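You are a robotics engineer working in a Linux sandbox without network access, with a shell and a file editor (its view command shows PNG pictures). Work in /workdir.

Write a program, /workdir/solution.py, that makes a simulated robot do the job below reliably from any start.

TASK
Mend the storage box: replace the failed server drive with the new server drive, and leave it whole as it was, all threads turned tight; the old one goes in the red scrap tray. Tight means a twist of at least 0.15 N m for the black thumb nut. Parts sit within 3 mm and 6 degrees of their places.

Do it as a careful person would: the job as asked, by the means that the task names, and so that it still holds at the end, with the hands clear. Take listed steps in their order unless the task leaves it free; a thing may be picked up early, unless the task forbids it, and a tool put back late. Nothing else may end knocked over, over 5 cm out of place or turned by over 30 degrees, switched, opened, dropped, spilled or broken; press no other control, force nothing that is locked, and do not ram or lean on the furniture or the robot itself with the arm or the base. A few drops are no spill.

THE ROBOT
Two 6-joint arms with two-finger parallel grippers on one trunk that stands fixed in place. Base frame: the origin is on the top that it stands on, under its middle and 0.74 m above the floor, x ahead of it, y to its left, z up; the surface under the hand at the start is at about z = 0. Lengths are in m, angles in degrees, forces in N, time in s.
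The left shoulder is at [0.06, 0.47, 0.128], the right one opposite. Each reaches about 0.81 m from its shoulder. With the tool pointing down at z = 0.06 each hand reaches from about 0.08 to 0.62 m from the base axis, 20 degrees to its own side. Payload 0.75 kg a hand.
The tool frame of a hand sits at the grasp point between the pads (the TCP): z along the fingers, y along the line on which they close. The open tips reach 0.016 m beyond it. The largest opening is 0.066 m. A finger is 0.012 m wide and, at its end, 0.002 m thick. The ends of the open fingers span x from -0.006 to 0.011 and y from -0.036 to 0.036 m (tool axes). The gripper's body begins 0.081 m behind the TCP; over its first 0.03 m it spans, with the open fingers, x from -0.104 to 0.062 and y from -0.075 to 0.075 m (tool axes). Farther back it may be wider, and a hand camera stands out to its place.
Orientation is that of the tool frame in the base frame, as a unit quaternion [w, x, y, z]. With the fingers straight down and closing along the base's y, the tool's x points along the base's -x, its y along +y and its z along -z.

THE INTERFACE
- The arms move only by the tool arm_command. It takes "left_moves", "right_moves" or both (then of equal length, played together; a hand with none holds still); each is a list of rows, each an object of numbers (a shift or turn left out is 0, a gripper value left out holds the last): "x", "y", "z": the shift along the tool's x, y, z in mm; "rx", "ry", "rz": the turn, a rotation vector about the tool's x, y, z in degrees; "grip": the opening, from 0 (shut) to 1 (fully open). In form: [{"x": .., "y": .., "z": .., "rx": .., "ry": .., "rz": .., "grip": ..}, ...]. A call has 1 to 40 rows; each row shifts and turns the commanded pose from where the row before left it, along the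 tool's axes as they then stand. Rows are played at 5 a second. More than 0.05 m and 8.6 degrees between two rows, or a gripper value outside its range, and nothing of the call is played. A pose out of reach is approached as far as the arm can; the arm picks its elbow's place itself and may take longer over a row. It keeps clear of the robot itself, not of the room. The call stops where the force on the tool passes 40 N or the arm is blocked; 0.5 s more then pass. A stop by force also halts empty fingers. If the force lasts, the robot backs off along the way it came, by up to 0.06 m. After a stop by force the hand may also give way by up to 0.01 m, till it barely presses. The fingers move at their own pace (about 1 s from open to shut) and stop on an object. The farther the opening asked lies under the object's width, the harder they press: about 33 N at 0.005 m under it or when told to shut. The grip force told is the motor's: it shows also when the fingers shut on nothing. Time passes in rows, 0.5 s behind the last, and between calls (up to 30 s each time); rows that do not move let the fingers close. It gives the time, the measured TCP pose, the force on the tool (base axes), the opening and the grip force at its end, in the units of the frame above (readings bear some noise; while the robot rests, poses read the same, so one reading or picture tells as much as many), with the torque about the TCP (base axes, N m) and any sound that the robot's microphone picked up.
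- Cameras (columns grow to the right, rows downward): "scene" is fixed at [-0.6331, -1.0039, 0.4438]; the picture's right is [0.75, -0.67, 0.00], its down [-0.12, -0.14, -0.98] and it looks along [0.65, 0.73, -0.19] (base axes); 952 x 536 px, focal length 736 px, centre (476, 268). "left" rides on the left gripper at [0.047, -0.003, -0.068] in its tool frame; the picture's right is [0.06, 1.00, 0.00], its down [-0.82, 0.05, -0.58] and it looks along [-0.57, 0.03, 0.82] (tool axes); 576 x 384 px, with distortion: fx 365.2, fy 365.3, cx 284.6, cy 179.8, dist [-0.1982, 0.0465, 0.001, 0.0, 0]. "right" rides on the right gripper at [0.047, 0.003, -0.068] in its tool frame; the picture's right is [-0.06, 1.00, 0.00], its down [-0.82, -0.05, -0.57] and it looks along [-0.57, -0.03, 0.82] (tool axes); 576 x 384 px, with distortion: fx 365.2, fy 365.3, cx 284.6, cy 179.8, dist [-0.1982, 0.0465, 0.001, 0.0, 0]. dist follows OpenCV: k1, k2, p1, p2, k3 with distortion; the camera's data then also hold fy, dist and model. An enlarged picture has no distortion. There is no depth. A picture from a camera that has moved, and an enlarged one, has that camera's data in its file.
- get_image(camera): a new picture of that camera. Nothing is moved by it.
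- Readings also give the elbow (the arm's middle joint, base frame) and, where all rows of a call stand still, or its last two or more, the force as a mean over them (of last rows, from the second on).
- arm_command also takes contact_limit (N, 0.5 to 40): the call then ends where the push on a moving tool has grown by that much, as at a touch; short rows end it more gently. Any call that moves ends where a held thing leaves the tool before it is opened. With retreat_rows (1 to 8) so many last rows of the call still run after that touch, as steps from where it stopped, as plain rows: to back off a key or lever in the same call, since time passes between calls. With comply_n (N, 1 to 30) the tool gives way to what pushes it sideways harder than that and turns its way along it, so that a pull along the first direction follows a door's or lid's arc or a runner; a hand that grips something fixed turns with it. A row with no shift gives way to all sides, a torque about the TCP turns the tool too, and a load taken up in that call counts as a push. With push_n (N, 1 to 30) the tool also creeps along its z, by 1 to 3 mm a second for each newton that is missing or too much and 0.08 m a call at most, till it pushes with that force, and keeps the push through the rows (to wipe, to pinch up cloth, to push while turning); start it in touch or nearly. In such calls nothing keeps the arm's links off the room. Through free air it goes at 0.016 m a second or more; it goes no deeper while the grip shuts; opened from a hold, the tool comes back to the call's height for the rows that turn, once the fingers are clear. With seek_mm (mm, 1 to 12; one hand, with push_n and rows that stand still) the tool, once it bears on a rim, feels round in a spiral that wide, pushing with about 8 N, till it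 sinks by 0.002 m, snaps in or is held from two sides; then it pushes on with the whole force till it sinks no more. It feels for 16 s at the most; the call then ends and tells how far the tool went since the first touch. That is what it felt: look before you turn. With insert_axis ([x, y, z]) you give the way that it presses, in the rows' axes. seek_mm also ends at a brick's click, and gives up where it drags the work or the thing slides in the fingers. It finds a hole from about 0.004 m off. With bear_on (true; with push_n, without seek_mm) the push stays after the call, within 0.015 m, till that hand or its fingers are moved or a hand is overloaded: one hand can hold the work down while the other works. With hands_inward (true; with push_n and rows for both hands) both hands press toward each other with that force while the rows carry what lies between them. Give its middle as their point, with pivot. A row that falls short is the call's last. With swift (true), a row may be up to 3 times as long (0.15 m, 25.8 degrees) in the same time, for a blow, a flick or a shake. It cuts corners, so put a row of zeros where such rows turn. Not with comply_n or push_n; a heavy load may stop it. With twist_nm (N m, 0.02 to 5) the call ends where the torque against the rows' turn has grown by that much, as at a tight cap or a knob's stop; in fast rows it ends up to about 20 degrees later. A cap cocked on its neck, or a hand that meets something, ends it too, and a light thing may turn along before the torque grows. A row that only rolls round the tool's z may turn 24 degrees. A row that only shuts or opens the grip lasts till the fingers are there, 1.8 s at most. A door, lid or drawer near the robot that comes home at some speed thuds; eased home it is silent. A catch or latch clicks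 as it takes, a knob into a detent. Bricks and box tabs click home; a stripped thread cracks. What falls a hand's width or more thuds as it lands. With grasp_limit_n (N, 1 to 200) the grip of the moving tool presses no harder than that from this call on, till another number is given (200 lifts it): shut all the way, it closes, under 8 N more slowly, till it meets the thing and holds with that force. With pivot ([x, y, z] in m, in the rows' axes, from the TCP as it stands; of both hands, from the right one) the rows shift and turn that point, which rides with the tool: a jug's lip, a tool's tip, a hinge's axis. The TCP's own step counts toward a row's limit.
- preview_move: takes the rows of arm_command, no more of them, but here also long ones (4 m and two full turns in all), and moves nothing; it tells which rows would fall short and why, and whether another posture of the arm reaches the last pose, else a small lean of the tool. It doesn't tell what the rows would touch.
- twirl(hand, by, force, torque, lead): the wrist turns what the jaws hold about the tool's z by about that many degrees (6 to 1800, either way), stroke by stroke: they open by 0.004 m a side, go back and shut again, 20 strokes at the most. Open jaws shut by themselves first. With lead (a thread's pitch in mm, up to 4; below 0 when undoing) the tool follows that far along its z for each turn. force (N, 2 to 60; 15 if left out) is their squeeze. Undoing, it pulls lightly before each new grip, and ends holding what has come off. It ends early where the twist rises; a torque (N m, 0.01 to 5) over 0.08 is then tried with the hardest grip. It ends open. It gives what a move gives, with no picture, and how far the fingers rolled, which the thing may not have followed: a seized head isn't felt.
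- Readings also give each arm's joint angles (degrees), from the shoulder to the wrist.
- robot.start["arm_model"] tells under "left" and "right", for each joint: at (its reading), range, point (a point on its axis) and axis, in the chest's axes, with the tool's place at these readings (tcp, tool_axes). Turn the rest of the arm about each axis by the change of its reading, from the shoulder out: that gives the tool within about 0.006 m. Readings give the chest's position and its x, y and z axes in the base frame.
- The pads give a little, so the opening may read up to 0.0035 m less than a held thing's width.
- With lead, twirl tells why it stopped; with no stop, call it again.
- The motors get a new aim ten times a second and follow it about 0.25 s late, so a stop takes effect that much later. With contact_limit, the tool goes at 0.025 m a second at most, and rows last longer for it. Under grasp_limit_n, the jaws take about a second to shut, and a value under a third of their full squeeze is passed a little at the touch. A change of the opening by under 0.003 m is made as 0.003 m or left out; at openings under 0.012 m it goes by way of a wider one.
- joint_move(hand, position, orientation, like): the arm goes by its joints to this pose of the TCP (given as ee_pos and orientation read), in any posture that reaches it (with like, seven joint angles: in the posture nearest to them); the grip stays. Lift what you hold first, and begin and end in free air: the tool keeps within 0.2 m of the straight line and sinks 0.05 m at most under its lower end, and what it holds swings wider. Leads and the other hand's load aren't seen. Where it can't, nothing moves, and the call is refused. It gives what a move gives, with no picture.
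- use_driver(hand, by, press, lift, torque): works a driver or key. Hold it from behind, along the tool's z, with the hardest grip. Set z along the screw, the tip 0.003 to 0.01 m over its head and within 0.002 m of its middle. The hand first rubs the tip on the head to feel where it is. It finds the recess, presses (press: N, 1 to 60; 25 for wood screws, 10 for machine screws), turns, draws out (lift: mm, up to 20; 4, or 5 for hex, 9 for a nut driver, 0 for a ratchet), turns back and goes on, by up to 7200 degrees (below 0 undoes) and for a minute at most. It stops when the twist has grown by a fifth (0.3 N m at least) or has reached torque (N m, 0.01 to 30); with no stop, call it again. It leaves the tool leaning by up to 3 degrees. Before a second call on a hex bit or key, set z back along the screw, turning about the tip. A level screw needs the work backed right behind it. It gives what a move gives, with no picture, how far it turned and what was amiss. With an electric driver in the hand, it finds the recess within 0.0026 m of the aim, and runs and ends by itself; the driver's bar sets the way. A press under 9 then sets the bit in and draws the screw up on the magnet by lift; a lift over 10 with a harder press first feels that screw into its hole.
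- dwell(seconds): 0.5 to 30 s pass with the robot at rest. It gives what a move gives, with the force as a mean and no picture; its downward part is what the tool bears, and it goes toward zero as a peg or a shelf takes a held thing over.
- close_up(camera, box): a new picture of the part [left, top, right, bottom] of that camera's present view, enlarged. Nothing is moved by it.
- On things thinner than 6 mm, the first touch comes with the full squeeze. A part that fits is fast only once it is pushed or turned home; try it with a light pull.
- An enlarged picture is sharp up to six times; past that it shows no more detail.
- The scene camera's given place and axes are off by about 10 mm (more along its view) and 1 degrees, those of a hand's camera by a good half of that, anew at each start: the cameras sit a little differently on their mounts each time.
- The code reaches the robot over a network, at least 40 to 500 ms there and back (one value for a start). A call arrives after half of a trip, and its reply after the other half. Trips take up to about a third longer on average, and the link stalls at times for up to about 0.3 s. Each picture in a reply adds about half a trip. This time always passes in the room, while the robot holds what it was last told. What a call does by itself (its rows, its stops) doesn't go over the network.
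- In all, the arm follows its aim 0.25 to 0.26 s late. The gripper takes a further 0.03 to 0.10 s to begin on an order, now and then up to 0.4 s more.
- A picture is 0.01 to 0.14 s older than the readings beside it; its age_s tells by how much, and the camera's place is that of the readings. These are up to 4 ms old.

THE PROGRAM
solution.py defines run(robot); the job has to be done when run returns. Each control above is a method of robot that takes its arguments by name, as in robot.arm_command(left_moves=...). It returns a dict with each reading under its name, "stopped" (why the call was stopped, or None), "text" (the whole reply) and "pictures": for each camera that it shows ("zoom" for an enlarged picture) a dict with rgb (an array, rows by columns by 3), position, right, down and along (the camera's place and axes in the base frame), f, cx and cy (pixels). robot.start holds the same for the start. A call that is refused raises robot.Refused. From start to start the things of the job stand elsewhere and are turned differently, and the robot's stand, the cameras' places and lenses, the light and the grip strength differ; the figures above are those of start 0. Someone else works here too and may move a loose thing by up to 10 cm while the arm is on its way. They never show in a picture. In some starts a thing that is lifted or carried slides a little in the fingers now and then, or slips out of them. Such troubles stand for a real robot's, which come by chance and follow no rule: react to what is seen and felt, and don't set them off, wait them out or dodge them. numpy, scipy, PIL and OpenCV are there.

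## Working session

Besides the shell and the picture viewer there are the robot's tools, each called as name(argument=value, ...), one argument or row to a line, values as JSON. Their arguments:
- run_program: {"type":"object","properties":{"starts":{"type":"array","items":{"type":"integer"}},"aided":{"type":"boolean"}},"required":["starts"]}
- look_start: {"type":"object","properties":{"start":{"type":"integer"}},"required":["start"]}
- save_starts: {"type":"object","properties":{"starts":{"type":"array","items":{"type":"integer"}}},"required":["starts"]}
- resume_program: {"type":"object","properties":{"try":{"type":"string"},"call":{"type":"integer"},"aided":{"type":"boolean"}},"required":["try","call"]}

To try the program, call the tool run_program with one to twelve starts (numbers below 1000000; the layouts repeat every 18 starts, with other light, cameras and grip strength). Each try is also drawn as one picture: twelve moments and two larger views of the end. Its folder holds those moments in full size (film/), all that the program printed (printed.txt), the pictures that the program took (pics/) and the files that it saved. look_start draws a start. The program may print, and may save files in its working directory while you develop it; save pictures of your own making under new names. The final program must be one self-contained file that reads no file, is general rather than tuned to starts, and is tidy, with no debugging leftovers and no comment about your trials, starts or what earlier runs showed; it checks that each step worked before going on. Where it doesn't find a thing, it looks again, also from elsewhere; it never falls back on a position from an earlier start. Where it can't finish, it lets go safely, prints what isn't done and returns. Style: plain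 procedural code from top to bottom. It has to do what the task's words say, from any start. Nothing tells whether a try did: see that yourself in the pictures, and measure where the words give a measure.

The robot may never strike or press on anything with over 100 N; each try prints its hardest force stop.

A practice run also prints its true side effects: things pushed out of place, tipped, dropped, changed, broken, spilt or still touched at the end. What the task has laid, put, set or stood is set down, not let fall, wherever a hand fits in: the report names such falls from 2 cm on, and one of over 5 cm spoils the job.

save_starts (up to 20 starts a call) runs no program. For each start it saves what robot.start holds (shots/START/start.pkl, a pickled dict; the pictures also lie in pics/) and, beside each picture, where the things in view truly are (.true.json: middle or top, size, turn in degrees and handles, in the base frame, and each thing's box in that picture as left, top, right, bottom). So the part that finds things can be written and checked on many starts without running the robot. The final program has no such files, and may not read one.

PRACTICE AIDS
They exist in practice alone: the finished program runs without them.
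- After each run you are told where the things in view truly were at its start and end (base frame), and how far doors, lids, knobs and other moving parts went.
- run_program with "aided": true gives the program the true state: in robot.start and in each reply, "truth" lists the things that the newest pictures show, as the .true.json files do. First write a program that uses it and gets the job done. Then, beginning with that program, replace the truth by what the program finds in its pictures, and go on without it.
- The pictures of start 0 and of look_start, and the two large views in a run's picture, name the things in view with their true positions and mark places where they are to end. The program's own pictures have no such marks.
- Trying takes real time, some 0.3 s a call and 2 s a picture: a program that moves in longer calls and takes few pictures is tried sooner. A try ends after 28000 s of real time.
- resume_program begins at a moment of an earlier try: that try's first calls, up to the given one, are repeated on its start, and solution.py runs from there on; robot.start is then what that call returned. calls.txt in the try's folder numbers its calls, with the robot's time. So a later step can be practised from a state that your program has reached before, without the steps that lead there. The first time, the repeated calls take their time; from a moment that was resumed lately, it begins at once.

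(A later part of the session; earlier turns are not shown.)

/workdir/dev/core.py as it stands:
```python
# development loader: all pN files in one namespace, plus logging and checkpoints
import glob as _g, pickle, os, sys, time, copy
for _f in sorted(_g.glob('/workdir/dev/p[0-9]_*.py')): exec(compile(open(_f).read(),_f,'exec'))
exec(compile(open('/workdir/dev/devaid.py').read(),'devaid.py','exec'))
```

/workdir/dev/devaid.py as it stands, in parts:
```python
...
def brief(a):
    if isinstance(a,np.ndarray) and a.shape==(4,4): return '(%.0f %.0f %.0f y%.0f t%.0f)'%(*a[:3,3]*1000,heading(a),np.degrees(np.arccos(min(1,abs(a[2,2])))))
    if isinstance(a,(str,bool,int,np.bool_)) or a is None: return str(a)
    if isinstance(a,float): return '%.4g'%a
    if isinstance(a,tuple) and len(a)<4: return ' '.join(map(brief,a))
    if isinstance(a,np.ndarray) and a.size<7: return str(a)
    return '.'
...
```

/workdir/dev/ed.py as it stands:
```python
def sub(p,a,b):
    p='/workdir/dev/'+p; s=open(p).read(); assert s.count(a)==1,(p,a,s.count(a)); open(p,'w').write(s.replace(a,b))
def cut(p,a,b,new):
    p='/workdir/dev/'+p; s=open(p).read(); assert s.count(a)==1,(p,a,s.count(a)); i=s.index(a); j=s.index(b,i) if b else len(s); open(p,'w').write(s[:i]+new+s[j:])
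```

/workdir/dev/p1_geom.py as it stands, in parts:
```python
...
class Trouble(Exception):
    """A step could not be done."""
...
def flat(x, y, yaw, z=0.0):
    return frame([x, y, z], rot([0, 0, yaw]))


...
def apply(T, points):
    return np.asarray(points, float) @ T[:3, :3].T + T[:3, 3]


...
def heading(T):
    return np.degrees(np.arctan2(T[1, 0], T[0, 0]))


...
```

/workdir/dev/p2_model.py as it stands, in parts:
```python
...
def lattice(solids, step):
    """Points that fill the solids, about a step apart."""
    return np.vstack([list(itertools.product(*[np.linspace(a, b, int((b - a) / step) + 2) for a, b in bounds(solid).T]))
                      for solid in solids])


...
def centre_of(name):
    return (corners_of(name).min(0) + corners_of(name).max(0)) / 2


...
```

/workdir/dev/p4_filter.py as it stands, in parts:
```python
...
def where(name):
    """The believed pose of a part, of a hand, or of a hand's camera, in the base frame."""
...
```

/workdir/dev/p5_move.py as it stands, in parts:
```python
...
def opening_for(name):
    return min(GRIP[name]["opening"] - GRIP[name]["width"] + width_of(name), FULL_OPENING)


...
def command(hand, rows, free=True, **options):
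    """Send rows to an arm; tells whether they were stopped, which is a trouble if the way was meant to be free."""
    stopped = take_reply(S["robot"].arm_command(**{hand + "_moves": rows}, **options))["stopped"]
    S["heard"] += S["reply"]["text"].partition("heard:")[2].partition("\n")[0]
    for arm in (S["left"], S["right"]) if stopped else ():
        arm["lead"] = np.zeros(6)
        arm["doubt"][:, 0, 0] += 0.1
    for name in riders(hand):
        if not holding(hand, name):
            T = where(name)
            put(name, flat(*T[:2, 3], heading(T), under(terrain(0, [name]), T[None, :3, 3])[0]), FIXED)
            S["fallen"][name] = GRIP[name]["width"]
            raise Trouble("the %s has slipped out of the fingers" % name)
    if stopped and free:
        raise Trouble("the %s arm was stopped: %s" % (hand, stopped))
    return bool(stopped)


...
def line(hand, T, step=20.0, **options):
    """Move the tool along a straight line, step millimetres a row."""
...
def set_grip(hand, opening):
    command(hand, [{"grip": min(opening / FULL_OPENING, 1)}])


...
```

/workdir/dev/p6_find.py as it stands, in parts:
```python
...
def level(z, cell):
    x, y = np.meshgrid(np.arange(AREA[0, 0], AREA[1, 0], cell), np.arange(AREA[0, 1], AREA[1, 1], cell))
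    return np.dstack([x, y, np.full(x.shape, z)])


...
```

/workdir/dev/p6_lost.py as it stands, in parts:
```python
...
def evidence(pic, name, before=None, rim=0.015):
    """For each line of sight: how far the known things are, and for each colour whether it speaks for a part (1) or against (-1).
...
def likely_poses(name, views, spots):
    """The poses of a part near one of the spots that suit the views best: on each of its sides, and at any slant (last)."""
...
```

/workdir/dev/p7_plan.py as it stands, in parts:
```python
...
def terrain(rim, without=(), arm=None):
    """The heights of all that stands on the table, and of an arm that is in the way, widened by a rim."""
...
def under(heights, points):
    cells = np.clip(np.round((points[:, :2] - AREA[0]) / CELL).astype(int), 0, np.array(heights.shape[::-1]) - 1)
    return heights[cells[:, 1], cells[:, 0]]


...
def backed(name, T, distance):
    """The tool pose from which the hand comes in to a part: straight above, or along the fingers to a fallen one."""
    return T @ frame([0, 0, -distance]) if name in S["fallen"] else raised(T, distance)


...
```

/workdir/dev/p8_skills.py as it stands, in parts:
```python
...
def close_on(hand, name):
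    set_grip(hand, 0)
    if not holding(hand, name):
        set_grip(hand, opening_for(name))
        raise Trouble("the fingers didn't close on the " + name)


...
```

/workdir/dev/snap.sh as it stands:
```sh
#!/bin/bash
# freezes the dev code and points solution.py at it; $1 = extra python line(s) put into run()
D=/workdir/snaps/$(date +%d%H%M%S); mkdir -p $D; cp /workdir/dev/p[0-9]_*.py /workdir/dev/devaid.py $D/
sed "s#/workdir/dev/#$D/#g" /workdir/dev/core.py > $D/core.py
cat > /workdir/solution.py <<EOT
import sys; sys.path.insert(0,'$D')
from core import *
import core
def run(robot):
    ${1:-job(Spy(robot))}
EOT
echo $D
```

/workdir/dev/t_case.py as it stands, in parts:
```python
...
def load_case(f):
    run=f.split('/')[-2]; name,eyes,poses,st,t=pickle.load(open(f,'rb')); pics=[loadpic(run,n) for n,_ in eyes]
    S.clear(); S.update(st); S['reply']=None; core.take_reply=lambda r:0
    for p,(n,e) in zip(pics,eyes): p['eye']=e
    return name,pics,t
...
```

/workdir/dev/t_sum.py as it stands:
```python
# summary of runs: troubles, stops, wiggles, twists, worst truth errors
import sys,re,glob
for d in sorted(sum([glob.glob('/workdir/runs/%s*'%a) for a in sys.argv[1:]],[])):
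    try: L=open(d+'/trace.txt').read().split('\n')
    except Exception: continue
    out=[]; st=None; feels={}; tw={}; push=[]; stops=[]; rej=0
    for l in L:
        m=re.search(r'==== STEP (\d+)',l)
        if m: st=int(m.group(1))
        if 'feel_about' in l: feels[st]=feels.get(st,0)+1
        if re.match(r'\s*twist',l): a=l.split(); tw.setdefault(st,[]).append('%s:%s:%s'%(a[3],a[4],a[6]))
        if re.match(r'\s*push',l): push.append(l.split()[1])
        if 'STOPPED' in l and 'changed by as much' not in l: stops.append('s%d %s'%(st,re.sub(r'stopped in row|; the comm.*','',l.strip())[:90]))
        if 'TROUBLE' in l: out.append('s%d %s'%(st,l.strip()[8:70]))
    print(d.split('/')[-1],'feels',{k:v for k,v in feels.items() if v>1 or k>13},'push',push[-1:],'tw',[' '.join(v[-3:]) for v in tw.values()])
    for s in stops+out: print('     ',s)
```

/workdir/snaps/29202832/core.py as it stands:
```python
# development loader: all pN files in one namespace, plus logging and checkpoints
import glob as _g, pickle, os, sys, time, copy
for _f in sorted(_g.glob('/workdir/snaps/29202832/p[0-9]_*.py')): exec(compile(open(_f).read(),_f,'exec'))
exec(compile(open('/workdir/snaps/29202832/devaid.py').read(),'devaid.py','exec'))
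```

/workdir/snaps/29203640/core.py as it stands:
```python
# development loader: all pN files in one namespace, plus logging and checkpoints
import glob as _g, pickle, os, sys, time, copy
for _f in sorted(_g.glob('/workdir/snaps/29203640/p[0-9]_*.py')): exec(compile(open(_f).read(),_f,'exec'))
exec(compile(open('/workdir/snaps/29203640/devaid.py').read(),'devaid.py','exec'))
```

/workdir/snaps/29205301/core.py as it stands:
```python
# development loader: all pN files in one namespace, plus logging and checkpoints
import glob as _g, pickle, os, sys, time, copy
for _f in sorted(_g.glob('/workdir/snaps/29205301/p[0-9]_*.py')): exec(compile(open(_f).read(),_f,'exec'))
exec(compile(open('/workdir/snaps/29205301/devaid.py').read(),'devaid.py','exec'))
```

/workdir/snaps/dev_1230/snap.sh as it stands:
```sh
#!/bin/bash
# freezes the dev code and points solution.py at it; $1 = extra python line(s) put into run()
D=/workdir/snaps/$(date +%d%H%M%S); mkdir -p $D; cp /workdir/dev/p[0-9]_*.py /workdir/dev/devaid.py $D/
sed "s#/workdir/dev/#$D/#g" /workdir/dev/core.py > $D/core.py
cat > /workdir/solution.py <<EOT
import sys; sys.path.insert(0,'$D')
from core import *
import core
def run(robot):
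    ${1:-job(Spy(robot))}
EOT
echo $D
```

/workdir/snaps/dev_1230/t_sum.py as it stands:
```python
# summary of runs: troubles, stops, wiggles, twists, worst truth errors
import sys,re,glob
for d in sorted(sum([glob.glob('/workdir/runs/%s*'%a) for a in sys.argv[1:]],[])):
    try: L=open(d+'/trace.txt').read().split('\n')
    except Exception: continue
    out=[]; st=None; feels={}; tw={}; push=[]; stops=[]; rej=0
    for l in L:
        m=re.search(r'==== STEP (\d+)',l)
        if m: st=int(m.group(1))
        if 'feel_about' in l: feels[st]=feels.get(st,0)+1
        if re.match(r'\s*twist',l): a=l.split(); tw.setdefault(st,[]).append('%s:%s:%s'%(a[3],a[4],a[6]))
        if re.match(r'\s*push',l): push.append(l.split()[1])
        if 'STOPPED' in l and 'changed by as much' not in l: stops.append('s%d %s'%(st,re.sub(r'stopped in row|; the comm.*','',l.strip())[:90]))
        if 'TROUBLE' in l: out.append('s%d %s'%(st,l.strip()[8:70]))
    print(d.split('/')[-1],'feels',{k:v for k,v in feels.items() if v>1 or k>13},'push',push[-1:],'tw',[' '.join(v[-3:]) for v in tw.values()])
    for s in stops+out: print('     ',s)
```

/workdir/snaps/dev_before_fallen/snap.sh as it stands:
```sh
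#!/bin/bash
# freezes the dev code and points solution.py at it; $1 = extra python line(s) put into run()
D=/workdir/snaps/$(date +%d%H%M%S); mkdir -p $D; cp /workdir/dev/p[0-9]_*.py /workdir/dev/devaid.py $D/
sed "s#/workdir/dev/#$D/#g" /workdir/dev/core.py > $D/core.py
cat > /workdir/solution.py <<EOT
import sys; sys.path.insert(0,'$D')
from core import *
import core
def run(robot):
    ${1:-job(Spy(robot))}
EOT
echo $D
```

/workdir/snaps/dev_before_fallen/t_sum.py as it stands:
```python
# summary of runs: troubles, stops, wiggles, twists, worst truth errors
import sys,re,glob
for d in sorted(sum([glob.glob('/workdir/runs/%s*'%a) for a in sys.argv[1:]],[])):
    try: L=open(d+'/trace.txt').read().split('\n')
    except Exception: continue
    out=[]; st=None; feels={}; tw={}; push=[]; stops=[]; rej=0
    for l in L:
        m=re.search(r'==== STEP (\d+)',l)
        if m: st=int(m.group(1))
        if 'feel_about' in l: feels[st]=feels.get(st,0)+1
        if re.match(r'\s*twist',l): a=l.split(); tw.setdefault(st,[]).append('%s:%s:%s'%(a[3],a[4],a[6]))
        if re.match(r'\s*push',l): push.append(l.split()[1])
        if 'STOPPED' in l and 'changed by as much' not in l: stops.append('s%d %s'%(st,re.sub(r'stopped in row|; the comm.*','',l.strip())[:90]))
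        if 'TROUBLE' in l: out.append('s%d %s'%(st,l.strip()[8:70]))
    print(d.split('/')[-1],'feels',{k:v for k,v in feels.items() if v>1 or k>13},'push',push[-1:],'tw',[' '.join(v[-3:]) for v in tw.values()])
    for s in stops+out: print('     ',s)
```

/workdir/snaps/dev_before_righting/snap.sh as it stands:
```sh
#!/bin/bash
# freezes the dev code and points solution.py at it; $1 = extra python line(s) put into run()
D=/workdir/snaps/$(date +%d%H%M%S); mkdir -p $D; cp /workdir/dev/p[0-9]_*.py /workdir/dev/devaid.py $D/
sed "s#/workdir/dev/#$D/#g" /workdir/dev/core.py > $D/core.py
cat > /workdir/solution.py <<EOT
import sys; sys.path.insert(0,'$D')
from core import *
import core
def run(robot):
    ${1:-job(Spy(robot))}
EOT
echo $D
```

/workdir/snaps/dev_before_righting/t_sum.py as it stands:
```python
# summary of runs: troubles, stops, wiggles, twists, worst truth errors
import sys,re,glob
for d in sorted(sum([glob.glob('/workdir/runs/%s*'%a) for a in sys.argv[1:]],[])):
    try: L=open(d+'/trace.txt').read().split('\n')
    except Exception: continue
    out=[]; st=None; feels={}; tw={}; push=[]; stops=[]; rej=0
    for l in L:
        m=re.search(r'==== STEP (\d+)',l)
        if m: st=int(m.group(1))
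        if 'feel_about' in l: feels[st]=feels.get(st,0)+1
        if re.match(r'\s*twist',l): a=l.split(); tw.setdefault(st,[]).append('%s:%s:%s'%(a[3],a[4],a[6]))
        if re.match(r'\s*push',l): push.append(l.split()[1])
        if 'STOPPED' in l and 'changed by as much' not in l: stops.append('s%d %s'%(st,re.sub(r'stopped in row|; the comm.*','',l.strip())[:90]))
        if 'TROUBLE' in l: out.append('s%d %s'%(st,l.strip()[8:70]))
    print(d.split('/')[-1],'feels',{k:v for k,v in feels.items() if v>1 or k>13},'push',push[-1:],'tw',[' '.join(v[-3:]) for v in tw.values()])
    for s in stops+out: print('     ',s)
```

```bash
cd /workdir/dev; export OMP_NUM_THREADS=1 OPENBLAS_NUM_THREADS=1; cat t_case.py; cd /workdir/runs/068_start136;  n=$(grep -n "==== TOSS" trace.txt | sed -n 2p | cut -d: -f1); tail -n +$((n-3)) trace.txt | head -20 | cut -c1-170;  cd ../068_start134; n=$(grep -n "==== TOSS" trace.txt | sed -n 2p | cut -d: -f1); tail -n +$((n-1)) trace.txt | head -16 | cut -c1-170
```

```text
# choose_pose offline on saved close looks: t_case.py RUNPREFIX [name filter] [-v] [n ...]
import sys,glob,time
from core import *
import core
from viz import mosaic
def load_case(f):
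    run=f.split('/')[-2]; name,eyes,poses,st,t=pickle.load(open(f,'rb')); pics=[loadpic(run,n) for n,_ in eyes]
    S.clear(); S.update(st); S['reply']=None; core.take_reply=lambda r:0
    for p,(n,e) in zip(pics,eyes): p['eye']=e
    return name,pics,t
def cases(prefix,key=''):
    for f in sorted(glob.glob('/workdir/runs/%s*/case*.pkl'%prefix)):
        name,eyes,poses,st,t=pickle.load(open(f,'rb'))
        tag=f.split('/')[-2][:3]+'_'+f.split('/')[-2][9:]+':'+f[-7:-4]+' '+name
        if any(k in tag for k in key.split(',')): yield f,tag,t and np.linalg.norm(st['parts'][name]['pose'][:3,3]+st['parts'][name]['pose'][:3,:3]@centre_of(name)-t['centre'])<0.06
if __name__=='__main__':
    v='-v' in sys.argv; core.trace=lambda *a: v and a[0] in('guess','likely') and print('   ',*a); ims=[]
    for f,tag,there in cases(*sys.argv[1:3]):
        if not there and '-a' not in sys.argv: continue
        wide=[]
        if 'nut' not in tag and tag[4:10] not in ('82:589','83:457','85:417','85:380'):
            import t_surv; name,sp,_,_=t_surv.load_survey(f.split('/')[-2],int(f[-7:-4])); wide=[evidence(p,name,b) for p,b in zip(sp,S['survey'])]
        name,pics,t=load_case(f); t0=time.time()
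        spots=np.vstack([level(z, 0.01).reshape(-1, 3) for z in np.arange(0.008, 0.22, 0.016)])
        near=np.linalg.norm((spots - apply(where(name), centre_of(name)))[:, :2], axis=1) < 0.05
        DEV['share']=0; ps=likely_poses(name,[evidence(p,name,rim=r) for p in pics for r in (0.015,0.005)]+wide,spots[near]); ok=ps and core._choose_pose(name,pics,ps); T=where(name)
        print(tag,'ok' if ok else 'NO','' if there else 'absent','tilt %.0f/%s'%(np.degrees(np.arccos(np.clip(T[2,2],-1,1))),t and t['tilt']),t and (apply(T,centre_of(name))-t['centre'])*1000,'agree',np.round([100*agreement(p,name)[0] for p in pics]).astype(int),'%.0fs'%(time.time()-t0),flush=True)
        for p in pics:
            p['fits']={}; note_joints(p['hand'],p['q']); see(p,name,0); im=overlay(p,1,0.6); ims.append(cv2.resize(im,(300,int(300*im.shape[0]/im.shape[1])),interpolation=cv2.INTER_AREA))
        ims+=[ims[-1]*0]*(4-len(pics))
    if '-p' in sys.argv: mosaic(ims,4,sc=1,labels=['']*len(ims))
   pic 107 l bar 0.85 n82 e0.85 [ 0.4  1.6  0.9 -0.3  0.  -0.1] 
   guess (372 520 14 y0 t0) -1.00 -> (369 524 8 y2 t17) -0.95 worth 0.491
   FOUND bar [p104 ok t0/0 e3] [0.369, 0.518, 0.007]
 ==== TOSS bar 0
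 > fetch bar . #409
  = choose_grasp bar (371 520 -0 y0 t0) -> left (0 0 18 y180 t0) (371 520 -0 y0 t0)  #409
  > locate bar left #409
   = travel left (384 512 171 y-40 t15) -> None [ 0.7  0.5 -2.6] F[1.8 0.2 0.2] w66.0 #410
   pic 108 l bar 1.00 n168 e1.00 [ 1.   0.4  0.7  0.5 -0.1 -0.1] 
  = choose_grasp bar (371 520 -0 y0 t0) -> left (0 0 18 y180 t0) (371 520 -0 y0 t0)  #411
  > pick left bar (0 0 18 y180 t0) #411
   > reach_for left bar (0 0 18 y180 t0) #411
     = line left (371 520 68 y-180 t0) -> None [0.8 0.4 1.5] F[2.2 0.2 0.5] w39.9 #413
    = travel left (371 520 68 y-180 t0) -> None [0.8 0.4 1.5] F[2.2 0.2 0.5] w39.9 #413
    pic 109 l bar 0.47 n59 e0.18 [-0.2  3.6 -0.1  0.1  0.1 -1.5] REJECTED
 > free_hands #414
   = line left (372 520 146 y-180 t0) -> None [-1.9  0.3 -1.2] F[ 0.3  0.5 -0.3] w47.9 #416
  = travel left (260 460 320 y177 t0) -> None [-1.2 -1.2  1.3] F[ 0.5 -1.5 -0.4] w66.0 #417
 ==== TOSS bridge 25
 > fetch bridge . #417
   FOUND bar [p108 ok t0/0 e4] [0.274, -0.671, 0.007]
 ==== TOSS bar 0
 > fetch bar . #434
  = choose_grasp bar (270 -671 0 y30 t0) -> right (0 0 18 y180 t0) (270 -671 0 y30 t0)  #434
  > locate bar right #434
   = travel right (281 -658 172 y60 t15) -> None [-0.1  0.3  0.4] F[ 1.4 -1.3  0.3] w66.0 #435
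   pic 112 r bar 1.00 n170 e1.00 [-0.1 -0.   1.  -0.2  0.  -0.1] 
  = choose_grasp bar (269 -670 0 y30 t0) -> right (0 0 18 y180 t0) (269 -670 0 y30 t0)  #436
  > pick right bar (0 0 18 y180 t0) #436
   > reach_for right bar (0 0 18 y180 t0) #436
     = line right (269 -670 69 y-150 t0) -> None [-0.4  0.5  0.3] F[ 1.1 -1.2  0.8] w40.0 #438
    = travel right (269 -670 69 y-150 t0) -> None [-0.4  0.5  0.3] F[ 1.1 -1.2  0.8] w40.0 #438
    pic 113 r bar 0.51 n69 e0.18 [ 0.2  0.7  0.4 -0.1  0.   0.8] REJECTED
 > free_hands #439
   = line right (269 -670 146 y-150 t0) -> None [-1.   1.4 -2.2] F[-0.4  0.7 -0.8] w48.0 #441
  = travel right (260 -460 320 y-177 t0) -> None [-1.6  0.7 -0.4] F[-1.5  0.5 -2.9] w66.0 #442
```

```bash
cd /workdir/dev; export OMP_NUM_THREADS=1 OPENBLAS_NUM_THREADS=1; python3 - <<'E'
from ed import sub
sub('p5_move.py','''            T = where(name)
            put(name, flat(*T[:2, 3], heading(T), under(terrain(0, [name]), T[None, :3, 3])[0]), FIXED)
''','''            T = where(name)
            below = under(terrain(0, [name]), apply(T, lattice(MODEL[name], 0.005)))
            put(name, flat(*T[:2, 3], heading(T), np.percentile(below, 85)), FIXED)
''')
sub('p8_skills.py','''        set_grip(hand, opening_for(name))
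        raise Trouble("the fingers didn't close on the " + name)''','''        set_grip(hand, opening_for(name))
        line(hand, backed(name, where(hand), 0.04), 8, free=False)
        raise Trouble("the fingers didn't close on the " + name)''')
E
cat > x5.py <<'E'
from t_case import *
core.trace=lambda *a: a[0] in('guess',) and print('   ',*a)
name,pics,t=load_case('/workdir/runs/068_start134/case125.pkl'); T=where(name)
below=under(terrain(0,[name]),apply(T,lattice(MODEL[name],0.005))); print(np.percentile(below,[50,70,85,95]))
put(name,flat(*T[:2,3],heading(T),np.percentile(below,85)),FIXED)
spots=np.vstack([level(z, 0.01).reshape(-1, 3) for z in np.arange(0.008, 0.22, 0.016)])
near=np.linalg.norm((spots - apply(where(name), centre_of(name)))[:, :2], axis=1) < 0.05
ps=likely_poses(name,[evidence(p,name,rim=r) for p in pics for r in (0.015,0.005)],spots[near]); print(core._choose_pose(name,pics,ps),brief(where(name)),where(name)[2,2],t)
E
python3 x5.py
```

```text
[0.0677 0.0677 0.1158 0.1159]
    guess (136 -9 66 y104 t0) -1.00 -> (136 -9 66 y104 t0) -1.00 worth 0.047
    guess (136 -9 66 y-76 t0) -1.00 -> (136 -9 66 y-76 t0) -1.00 worth 0.045
    guess (204 10 121 y178 t45) -0.71 -> (204 10 121 y178 t45) -0.71 worth 0.296
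    guess (204 23 109 y178 t45) 0.71 -> (204 23 109 y178 t45) 0.71 worth 0.166
    guess (204 14 116 y178 t34) -0.83 -> (204 14 116 y178 t34) -0.83 worth 0.309
    guess (205 24 116 y-2 t34) -0.83 -> (205 24 116 y-2 t34) -0.83 worth 0.198
    guess (281 -56 116 y-87 t0) 1.00 -> (281 -56 116 y-88 t6) 0.99 worth 0.806
    guess (281 -56 134 y-87 t0) -1.00 -> (283 -56 124 y-88 t6) -0.99 worth 0.663
True (281 -56 116 y-88 t6) 0.9942597209278352 {'name': 'fan bridge', 'centre': [0.286, -0.057, 0.125], 'size': [0.2, 0.052, 0.018], 'yaw': -88.0, 'tilt': 6, 'foot_top_z': [0.109, 0.141]}
```

```bash
cd /workdir; dev/snap.sh
```

```text
/workdir/snaps/29211324
```

run_program(
  starts=[137,138,139,140,141,142,143,144,145,146,147,148],
  aided=true,
)

```text
start 137: the program ran to its end; ended at 1681 s after 839 calls; force stops 0; side effects: none; picture: runs/069_start137/film.png
truly, at the start (base frame, m): storage box chassis middle [0.153, -0.178, 0.079], turned -48.0 degrees; storage box hood middle [0.153, -0.178, 0.125], turned -48.0 degrees; new server drive middle [0.158, -0.345, 0.054], turned -90.0 degrees; black thumb nut middle [0.092, -0.112, 0.158], turned -48.0 degrees; black thumb nut middle [0.213, -0.245, 0.158], turned -48.0 degrees; scrap tray top [0.193, 0.145, 0.004], turned -90.0 degrees; leaflet middle [0.544, -0.352, 0.133], turned -104.0 degrees
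truly, at the end (base frame, m): storage box chassis middle [0.151, -0.18, 0.079], turned -48.0 degrees; storage box hood middle [0.15, -0.181, 0.125], turned -48.0 degrees; black thumb nut middle [0.091, -0.113, 0.158], turned -17.0 degrees; black thumb nut middle [0.211, -0.247, 0.159], turned -132.0 degrees; failed server drive middle [0.159, 0.127, 0.054], turned 0.0 degrees; leaflet middle [0.544, -0.352, 0.133], turned -104.0 degrees; red scrap tray middle [0.193, 0.145, 0.018], turned -90.0 degrees
The box is mended.

start 138: the program ran to its end; ended at 1511 s after 814 calls; force stops 0; side effects: none; picture: runs/069_start138/film.png
truly, at the start (base frame, m): storage box chassis middle [0.183, -0.048, 0.079], turned -67.0 degrees; storage box hood middle [0.183, -0.048, 0.125], turned -67.0 degrees; new server drive middle [0.258, -0.245, 0.054], turned -90.0 degrees; black thumb nut middle [0.148, 0.035, 0.158], turned -67.0 degrees; black thumb nut middle [0.218, -0.131, 0.158], turned -67.0 degrees; scrap tray top [0.293, 0.245, 0.004], turned -90.0 degrees; red scrap tray middle [0.293, 0.245, 0.018], turned -90.0 degrees; leaflet middle [0.509, -0.315, 0.133], turned -98.0 degrees
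truly, at the end (base frame, m): storage box chassis middle [0.183, -0.048, 0.079], turned -67.0 degrees; storage box hood middle [0.182, -0.048, 0.125], turned -67.0 degrees; black thumb nut middle [0.148, 0.035, 0.158], turned -20.0 degrees; black thumb nut middle [0.219, -0.13, 0.158], turned -152.0 degrees; failed server drive middle [0.296, 0.244, 0.054], turned -90.0 degrees; scrap tray top [0.293, 0.245, 0.004], turned -90.0 degrees; leaflet middle [0.509, -0.315, 0.133], turned -98.0 degrees; red scrap tray middle [0.293, 0.245, 0.018], turned -90.0 degrees
step 13 #512 Trouble: the hood isn't where it was
The box is mended.

start 139: the program ran to its end; ended at 1574 s after 808 calls; force stops 0; side effects: none; picture: runs/069_start139/film.png
truly, at the start (base frame, m): storage box chassis middle [0.279, -0.038, 0.079], turned -116.0 degrees; storage box hood middle [0.279, -0.038, 0.125], turned -116.0 degrees; new server drive middle [0.208, -0.195, 0.054], turned -90.0 degrees; black thumb nut middle [0.318, 0.043, 0.158], turned -116.0 degrees; black thumb nut middle [0.24, -0.119, 0.158], turned -116.0 degrees; scrap tray top [0.265, 0.187, 0.004], turned 82.0 degrees; red scrap tray middle [0.265, 0.187, 0.018], turned 82.0 degrees; leaflet middle [0.589, -0.172, 0.133], turned -86.0 degrees
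truly, at the end (base frame, m): storage box chassis middle [0.278, -0.036, 0.079], turned -115.0 degrees; storage box hood middle [0.277, -0.037, 0.125], turned -115.0 degrees; black thumb nut middle [0.316, 0.045, 0.158], turned -89.0 degrees; black thumb nut middle [0.239, -0.118, 0.159], turned 177.0 degrees; failed server drive middle [0.266, 0.184, 0.054], turned -99.0 degrees; scrap tray top [0.265, 0.187, 0.004], turned 81.0 degrees; red scrap tray middle [0.265, 0.187, 0.018], turned 81.0 degrees
The box is mended.

start 140: the program ran to its end; ended at 1439 s after 775 calls; force stops 0; side effects: none; picture: runs/069_start140/film.png
truly, at the start (base frame, m): storage box chassis middle [0.278, -0.048, 0.079], turned -98.0 degrees; storage box hood middle [0.278, -0.048, 0.125], turned -98.0 degrees; new server drive middle [0.158, -0.195, 0.054], turned -90.0 degrees; black thumb nut middle [0.291, 0.041, 0.158], turned -98.0 degrees; black thumb nut middle [0.266, -0.137, 0.158], turned -98.0 degrees; scrap tray top [0.237, 0.192, 0.004], turned 2.0 degrees; red scrap tray middle [0.237, 0.192, 0.018], turned 2.0 degrees; leaflet middle [0.548, -0.227, 0.133], turned -106.0 degrees
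truly, at the end (base frame, m): storage box chassis middle [0.277, -0.048, 0.079], turned -99.0 degrees; storage box hood middle [0.276, -0.049, 0.125], turned -99.0 degrees; black thumb nut middle [0.291, 0.041, 0.158], turned 0.0 degrees; black thumb nut middle [0.264, -0.137, 0.158], turned 159.0 degrees; failed server drive middle [0.221, 0.158, 0.054], turned 3.0 degrees; red scrap tray middle [0.237, 0.192, 0.018], turned 2.0 degrees; leaflet middle [0.548, -0.227, 0.133], turned -106.0 degrees
The box is mended.

start 141: the program ran to its end; ended at 1468 s after 751 calls; force stops 0; side effects: none; picture: runs/069_start141/film.png
truly, at the start (base frame, m): storage box chassis middle [0.224, -0.052, 0.079], turned -116.0 degrees; storage box hood middle [0.224, -0.052, 0.125], turned -116.0 degrees; new server drive middle [0.258, -0.245, 0.054], turned -90.0 degrees; black thumb nut middle [0.263, 0.029, 0.158], turned -116.0 degrees; black thumb nut middle [0.185, -0.133, 0.158], turned -116.0 degrees; scrap tray top [0.293, 0.245, 0.004], turned -90.0 degrees; red scrap tray middle [0.293, 0.245, 0.018], turned -90.0 degrees; leaflet middle [0.538, -0.4, 0.133], turned -104.0 degrees
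truly, at the end (base frame, m): storage box chassis middle [0.225, -0.052, 0.079], turned -114.0 degrees; storage box hood middle [0.224, -0.052, 0.125], turned -114.0 degrees; black thumb nut middle [0.262, 0.03, 0.158], turned -75.0 degrees; black thumb nut middle [0.188, -0.134, 0.159], turned -158.0 degrees; failed server drive middle [0.294, 0.244, 0.054], turned -90.0 degrees; scrap tray top [0.295, 0.244, 0.004], turned -90.0 degrees; leaflet middle [0.538, -0.4, 0.133], turned -104.0 degrees; red scrap tray middle [0.295, 0.244, 0.018], turned -90.0 degrees
The box is mended.

start 142: the program ran to its end; ended at 1422 s after 772 calls; force stops 0; side effects: none; picture: runs/069_start142/film.png
truly, at the start (base frame, m): storage box chassis middle [0.276, -0.109, 0.079], turned -123.0 degrees; storage box hood middle [0.276, -0.109, 0.125], turned -123.0 degrees; new server drive middle [0.208, -0.345, 0.054], turned -90.0 degrees; black thumb nut middle [0.325, -0.033, 0.158], turned -123.0 degrees; black thumb nut middle [0.227, -0.185, 0.158], turned -123.0 degrees; scrap tray top [0.243, 0.145, 0.004], turned -90.0 degrees; leaflet middle [0.589, -0.359, 0.133], turned -84.0 degrees
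truly, at the end (base frame, m): storage box chassis middle [0.276, -0.109, 0.079], turned -123.0 degrees; storage box hood middle [0.275, -0.109, 0.125], turned -123.0 degrees; black thumb nut middle [0.325, -0.033, 0.158], turned -76.0 degrees; black thumb nut middle [0.227, -0.184, 0.158], turned 108.0 degrees; failed server drive middle [0.207, 0.125, 0.054], turned 0.0 degrees; leaflet middle [0.589, -0.359, 0.133], turned -84.0 degrees; red scrap tray middle [0.243, 0.146, 0.018], turned -90.0 degrees
The box is mended.

start 143: the program ran to its end; ended at 1727 s after 810 calls; force stops 0; side effects: none; picture: runs/069_start143/film.png
truly, at the start (base frame, m): storage box chassis middle [0.193, -0.048, 0.079], turned -111.0 degrees; storage box hood middle [0.193, -0.048, 0.125], turned -111.0 degrees; new server drive middle [0.108, -0.245, 0.054], turned -90.0 degrees; black thumb nut middle [0.225, 0.036, 0.158], turned -111.0 degrees; black thumb nut middle [0.161, -0.132, 0.158], turned -111.0 degrees; leaflet middle [0.453, -0.325, 0.133], turned -99.0 degrees; red scrap tray middle [0.143, 0.245, 0.018], turned -90.0 degrees
truly, at the end (base frame, m): storage box chassis middle [0.192, -0.048, 0.079], turned -111.0 degrees; storage box hood middle [0.191, -0.048, 0.125], turned -111.0 degrees; black thumb nut middle [0.224, 0.037, 0.158], turned -68.0 degrees; black thumb nut middle [0.161, -0.132, 0.158], turned 134.0 degrees; failed server drive middle [0.142, 0.243, 0.054], turned -45.0 degrees; leaflet middle [0.453, -0.325, 0.133], turned -99.0 degrees; red scrap tray middle [0.143, 0.245, 0.018], turned -90.0 degrees
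step 14 #538 Trouble: the left nut isn't where it was
The box is mended.

start 144: the program ran to its end; ended at 1575 s after 746 calls; force stops 0; side effects: none; picture: runs/069_start144/film.png
truly, at the start (base frame, m): storage box chassis middle [0.154, 0.017, 0.079], turned -76.0 degrees; storage box hood middle [0.154, 0.017, 0.125], turned -76.0 degrees; new server drive middle [0.158, -0.245, 0.054], turned -90.0 degrees; black thumb nut middle [0.132, 0.105, 0.158], turned -76.0 degrees; black thumb nut middle [0.176, -0.07, 0.158], turned -76.0 degrees; red scrap tray middle [0.193, 0.245, 0.018], turned -90.0 degrees; leaflet middle [0.457, -0.28, 0.133], turned -93.0 degrees
truly, at the end (base frame, m): storage box chassis middle [0.154, 0.017, 0.079], turned -76.0 degrees; storage box hood middle [0.154, 0.018, 0.125], turned -76.0 degrees; black thumb nut middle [0.132, 0.105, 0.158], turned -40.0 degrees; black thumb nut middle [0.177, -0.07, 0.158], turned -165.0 degrees; failed server drive middle [0.191, 0.243, 0.054], turned -90.0 degrees; scrap tray top [0.193, 0.245, 0.004], turned -90.0 degrees; leaflet middle [0.457, -0.28, 0.133], turned -93.0 degrees; red scrap tray middle [0.193, 0.245, 0.018], turned -90.0 degrees
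The box is mended.

start 145: the program ran to its end; ended at 1512 s after 793 calls; force stops 0; side effects: none; picture: runs/069_start145/film.png
truly, at the start (base frame, m): storage box chassis middle [0.199, -0.046, 0.079], turned -81.0 degrees; storage box hood middle [0.199, -0.046, 0.125], turned -81.0 degrees; new server drive middle [0.158, -0.245, 0.054], turned -90.0 degrees; black thumb nut middle [0.185, 0.043, 0.158], turned -81.0 degrees; black thumb nut middle [0.212, -0.135, 0.158], turned -81.0 degrees; leaflet middle [0.51, -0.297, 0.133], turned -104.0 degrees; red scrap tray middle [0.193, 0.245, 0.018], turned -90.0 degrees
truly, at the end (base frame, m): storage box chassis middle [0.198, -0.046, 0.079], turned -81.0 degrees; storage box hood middle [0.198, -0.046, 0.125], turned -81.0 degrees; black thumb nut middle [0.185, 0.043, 0.158], turned -48.0 degrees; black thumb nut middle [0.212, -0.135, 0.159], turned -150.0 degrees; failed server drive middle [0.193, 0.246, 0.054], turned -90.0 degrees; leaflet middle [0.51, -0.297, 0.133], turned -104.0 degrees; red scrap tray middle [0.193, 0.245, 0.018], turned -90.0 degrees
step 14 #563 Trouble: the left nut isn't where it was
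The box is mended.

start 146: the program ran to its end; ended at 1906 s after 822 calls; force stops 0; side effects: none; picture: runs/069_start146/film.png
truly, at the start (base frame, m): storage box chassis middle [0.211, -0.114, 0.079], turned -58.0 degrees; storage box hood middle [0.211, -0.114, 0.125], turned -58.0 degrees; new server drive middle [0.208, -0.345, 0.054], turned -90.0 degrees; black thumb nut middle [0.163, -0.038, 0.158], turned -58.0 degrees; black thumb nut middle [0.259, -0.19, 0.158], turned -58.0 degrees; scrap tray top [0.243, 0.145, 0.004], turned -90.0 degrees; leaflet middle [0.574, -0.297, 0.133], turned -111.0 degrees
truly, at the end (base frame, m): storage box chassis middle [0.21, -0.115, 0.079], turned -58.0 degrees; storage box hood middle [0.21, -0.116, 0.125], turned -58.0 degrees; black thumb nut middle [0.162, -0.039, 0.158], turned -77.0 degrees; black thumb nut middle [0.258, -0.191, 0.159], turned -123.0 degrees; failed server drive middle [0.208, 0.125, 0.054], turned 0.0 degrees; leaflet middle [0.574, -0.297, 0.133], turned -111.0 degrees; red scrap tray middle [0.243, 0.145, 0.018], turned -90.0 degrees
step 2 #159 Trouble: the left nut has slipped out of the fingers
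[p49 ok t180/0 e4] [p62 ok t89/90 e5] [p75 ok t0/0 e5] The box is mended.

start 147: the program ran to its end; ended at 1508 s after 764 calls; force stops 0; side effects: none; picture: runs/069_start147/film.png
truly, at the start (base frame, m): storage box chassis middle [0.113, 0.199, 0.079], turned -82.0 degrees; storage box hood middle [0.113, 0.199, 0.125], turned -82.0 degrees; new server drive middle [0.258, -0.045, 0.054], turned -90.0 degrees; black thumb nut middle [0.1, 0.288, 0.158], turned -82.0 degrees; black thumb nut middle [0.125, 0.11, 0.158], turned -82.0 degrees; scrap tray top [0.33, 0.337, 0.004], turned -89.0 degrees; red scrap tray middle [0.33, 0.337, 0.018], turned -89.0 degrees; leaflet middle [0.461, -0.166, 0.133], turned -75.0 degrees
truly, at the end (base frame, m): storage box chassis middle [0.112, 0.199, 0.079], turned -82.0 degrees; storage box hood middle [0.112, 0.199, 0.125], turned -82.0 degrees; black thumb nut middle [0.125, 0.11, 0.158], turned 175.0 degrees; failed server drive middle [0.33, 0.336, 0.054], turned -89.0 degrees; scrap tray top [0.33, 0.337, 0.004], turned -89.0 degrees; red scrap tray middle [0.33, 0.337, 0.018], turned -89.0 degrees; leaflet middle [0.461, -0.166, 0.133], turned -75.0 degrees
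The box is mended.

start 148: the program ran to its end; ended at 1740 s after 790 calls; force stops 0; side effects: none; picture: runs/069_start148/film.png
truly, at the start (base frame, m): storage box chassis middle [0.222, -0.031, 0.079], turned -152.0 degrees; storage box hood middle [0.222, -0.031, 0.125], turned -152.0 degrees; new server drive middle [0.158, -0.245, 0.054], turned -90.0 degrees; black thumb nut middle [0.301, 0.01, 0.158], turned -152.0 degrees; black thumb nut middle [0.142, -0.073, 0.158], turned -152.0 degrees; scrap tray top [0.193, 0.245, 0.004], turned -90.0 degrees; leaflet middle [0.562, -0.26, 0.133], turned -77.0 degrees; red scrap tray middle [0.193, 0.245, 0.018], turned -90.0 degrees
truly, at the end (base frame, m): storage box chassis middle [0.222, -0.031, 0.079], turned -152.0 degrees; storage box hood middle [0.22, -0.03, 0.125], turned -152.0 degrees; black thumb nut middle [0.301, 0.012, 0.158], turned -78.0 degrees; black thumb nut middle [0.142, -0.073, 0.158], turned 99.0 degrees; failed server drive middle [0.194, 0.245, 0.054], turned -90.0 degrees; scrap tray top [0.194, 0.244, 0.004], turned -90.0 degrees; red scrap tray middle [0.194, 0.244, 0.018], turned -90.0 degrees; leaflet middle [0.562, -0.26, 0.133], turned -77.0 degrees
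step 14 #540 Trouble: the left nut isn't where it was
The box is mended.
```

```bash
cd /workdir/dev; for s in 138 143 145 148; do echo == $s; grep -A1 "^ TROUBLE" ../runs/069_start$s/trace.txt | cut -c1-260; done; python3 t_sum.py 069 | cut -c1-220 | head -60
```

```text
== 138
 TROUBLE the hood isn't where it was ['put_on', 'g', 'fetch', 'g', 'pick', 'g', 'reach_for']
 TRUTH trouble chassis[ 3  0 -1] hood[-97  20   0] at [0.468, 0.438, 0.056] bridge[2 1 0] bar[2 0 0] tray[ 0  1 -1] old drive[-1  1  0] new drive[3 1 0] left nut[-1  5  0] right nut[ -226 -1011     0] at [0.514, 0.334, 0.008]
== 143
 TROUBLE the left nut isn't where it was ['screw_on', 'g', 'start_nut', 'g', 'fetch', 'g', 'pick', 'g', 'reach_for']
 TRUTH trouble chassis[ 2 -2  0] hood[ 2 -1 -1] tray[-2 -2 -1] old drive[-1 -1  0] left nut[91 -9  0] at [0.277, 0.23, 0.008] right nut[-1  2 -1]
== 145
 TROUBLE the left nut isn't where it was ['screw_on', 'g', 'start_nut', 'g', 'fetch', 'g', 'pick', 'g', 'reach_for']
 TRUTH trouble chassis[-1  2  0] hood[ 0  1 -1] tray[-6  1 -1] old drive[-7  1 -1] left nut[ 75 -15   0] at [0.353, 0.194, 0.008] right nut[0 3 0]
== 148
 TROUBLE the left nut isn't where it was ['screw_on', 'g', 'start_nut', 'g', 'fetch', 'g', 'pick', 'g', 'reach_for']
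 TRUTH trouble chassis[8 0 0] hood[ 9  1 -1] tray[ 8  1 -1] old drive[9 0 0] left nut[73 10 -1] at [0.355, 0.213, 0.008] right nut[10 -1  0]
069_start137 feels {} push ['12'] tw ['8:20:0.20 8:30:0.07 9:10:0.21', '7:30:0.16 7:40:0.22 7:50:0.30']
069_start138 feels {13: 3} push ['18'] tw ['7:10:0.19 7:20:0.24 7:30:0.23', '7:10:0.21 7:20:-0.04 8:10:0.19']
      s13 the hood isn't where it was ['put_on', 'g', 'fetch', 'g', 'pic
069_start139 feels {11: 4} push ['12'] tw ['7:40:0.22 7:50:-0.01 8:10:0.10', '5:280:0.26 5:290:0.25 5:300:0.30']
069_start140 feels {} push ['18'] tw ['7:10:0.11 7:20:0.27 7:30:0.29', '7:10:0.22 7:20:0.28 7:30:0.27']
069_start141 feels {12: 2} push ['12'] tw ['6:270:0.26 6:280:0.25 6:290:0.35', '5:260:0.24 5:270:0.28 5:280:0.29']
069_start142 feels {} push ['12'] tw ['6:260:0.25 6:270:0.29 6:280:0.26', '7:10:0.36 7:20:0.19 8:10:0.32']
069_start143 feels {} push ['12'] tw ['6:270:0.25 6:280:0.37 6:290:0.35', '6:50:0.28 6:60:0.31 6:70:0.35']
      s14 the left nut isn't where it was ['screw_on', 'g', 'start_nut',
069_start144 feels {} push ['24'] tw ['6:270:0.24 6:280:0.31 6:290:0.37', '6:30:0.19 6:40:0.07 7:10:0.26']
069_start145 feels {} push ['30'] tw ['6:280:0.25 6:290:0.30 6:300:0.37', '6:10:0.01 6:20:0.11 6:30:0.27']
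      s14 the left nut isn't where it was ['screw_on', 'g', 'start_nut',
069_start146 feels {12: 2, 13: 2} push ['18'] tw ['6:280:0.28 6:290:0.18 6:300:0.31', '5:290:0.24 5:300:0.27 6:10:0.25']
      s2 [159 STOPPED]  8 (right hand): the held thing left the tool
      s2 the left nut has slipped out of the fingers ['unscrew', 'lay_a
069_start147 feels {} push ['24'] tw ['6:270:0.34 6:280:0.37 6:290:0.29', '6:30:0.18 6:40:0.12 7:10:0.20']
069_start148 feels {13: 2} push ['24'] tw ['6:280:0.24 6:290:0.28 6:300:0.28', '6:40:0.13 7:10:0.20 7:20:0.27']
      s14 the left nut isn't where it was ['screw_on', 'g', 'start_nut',
```

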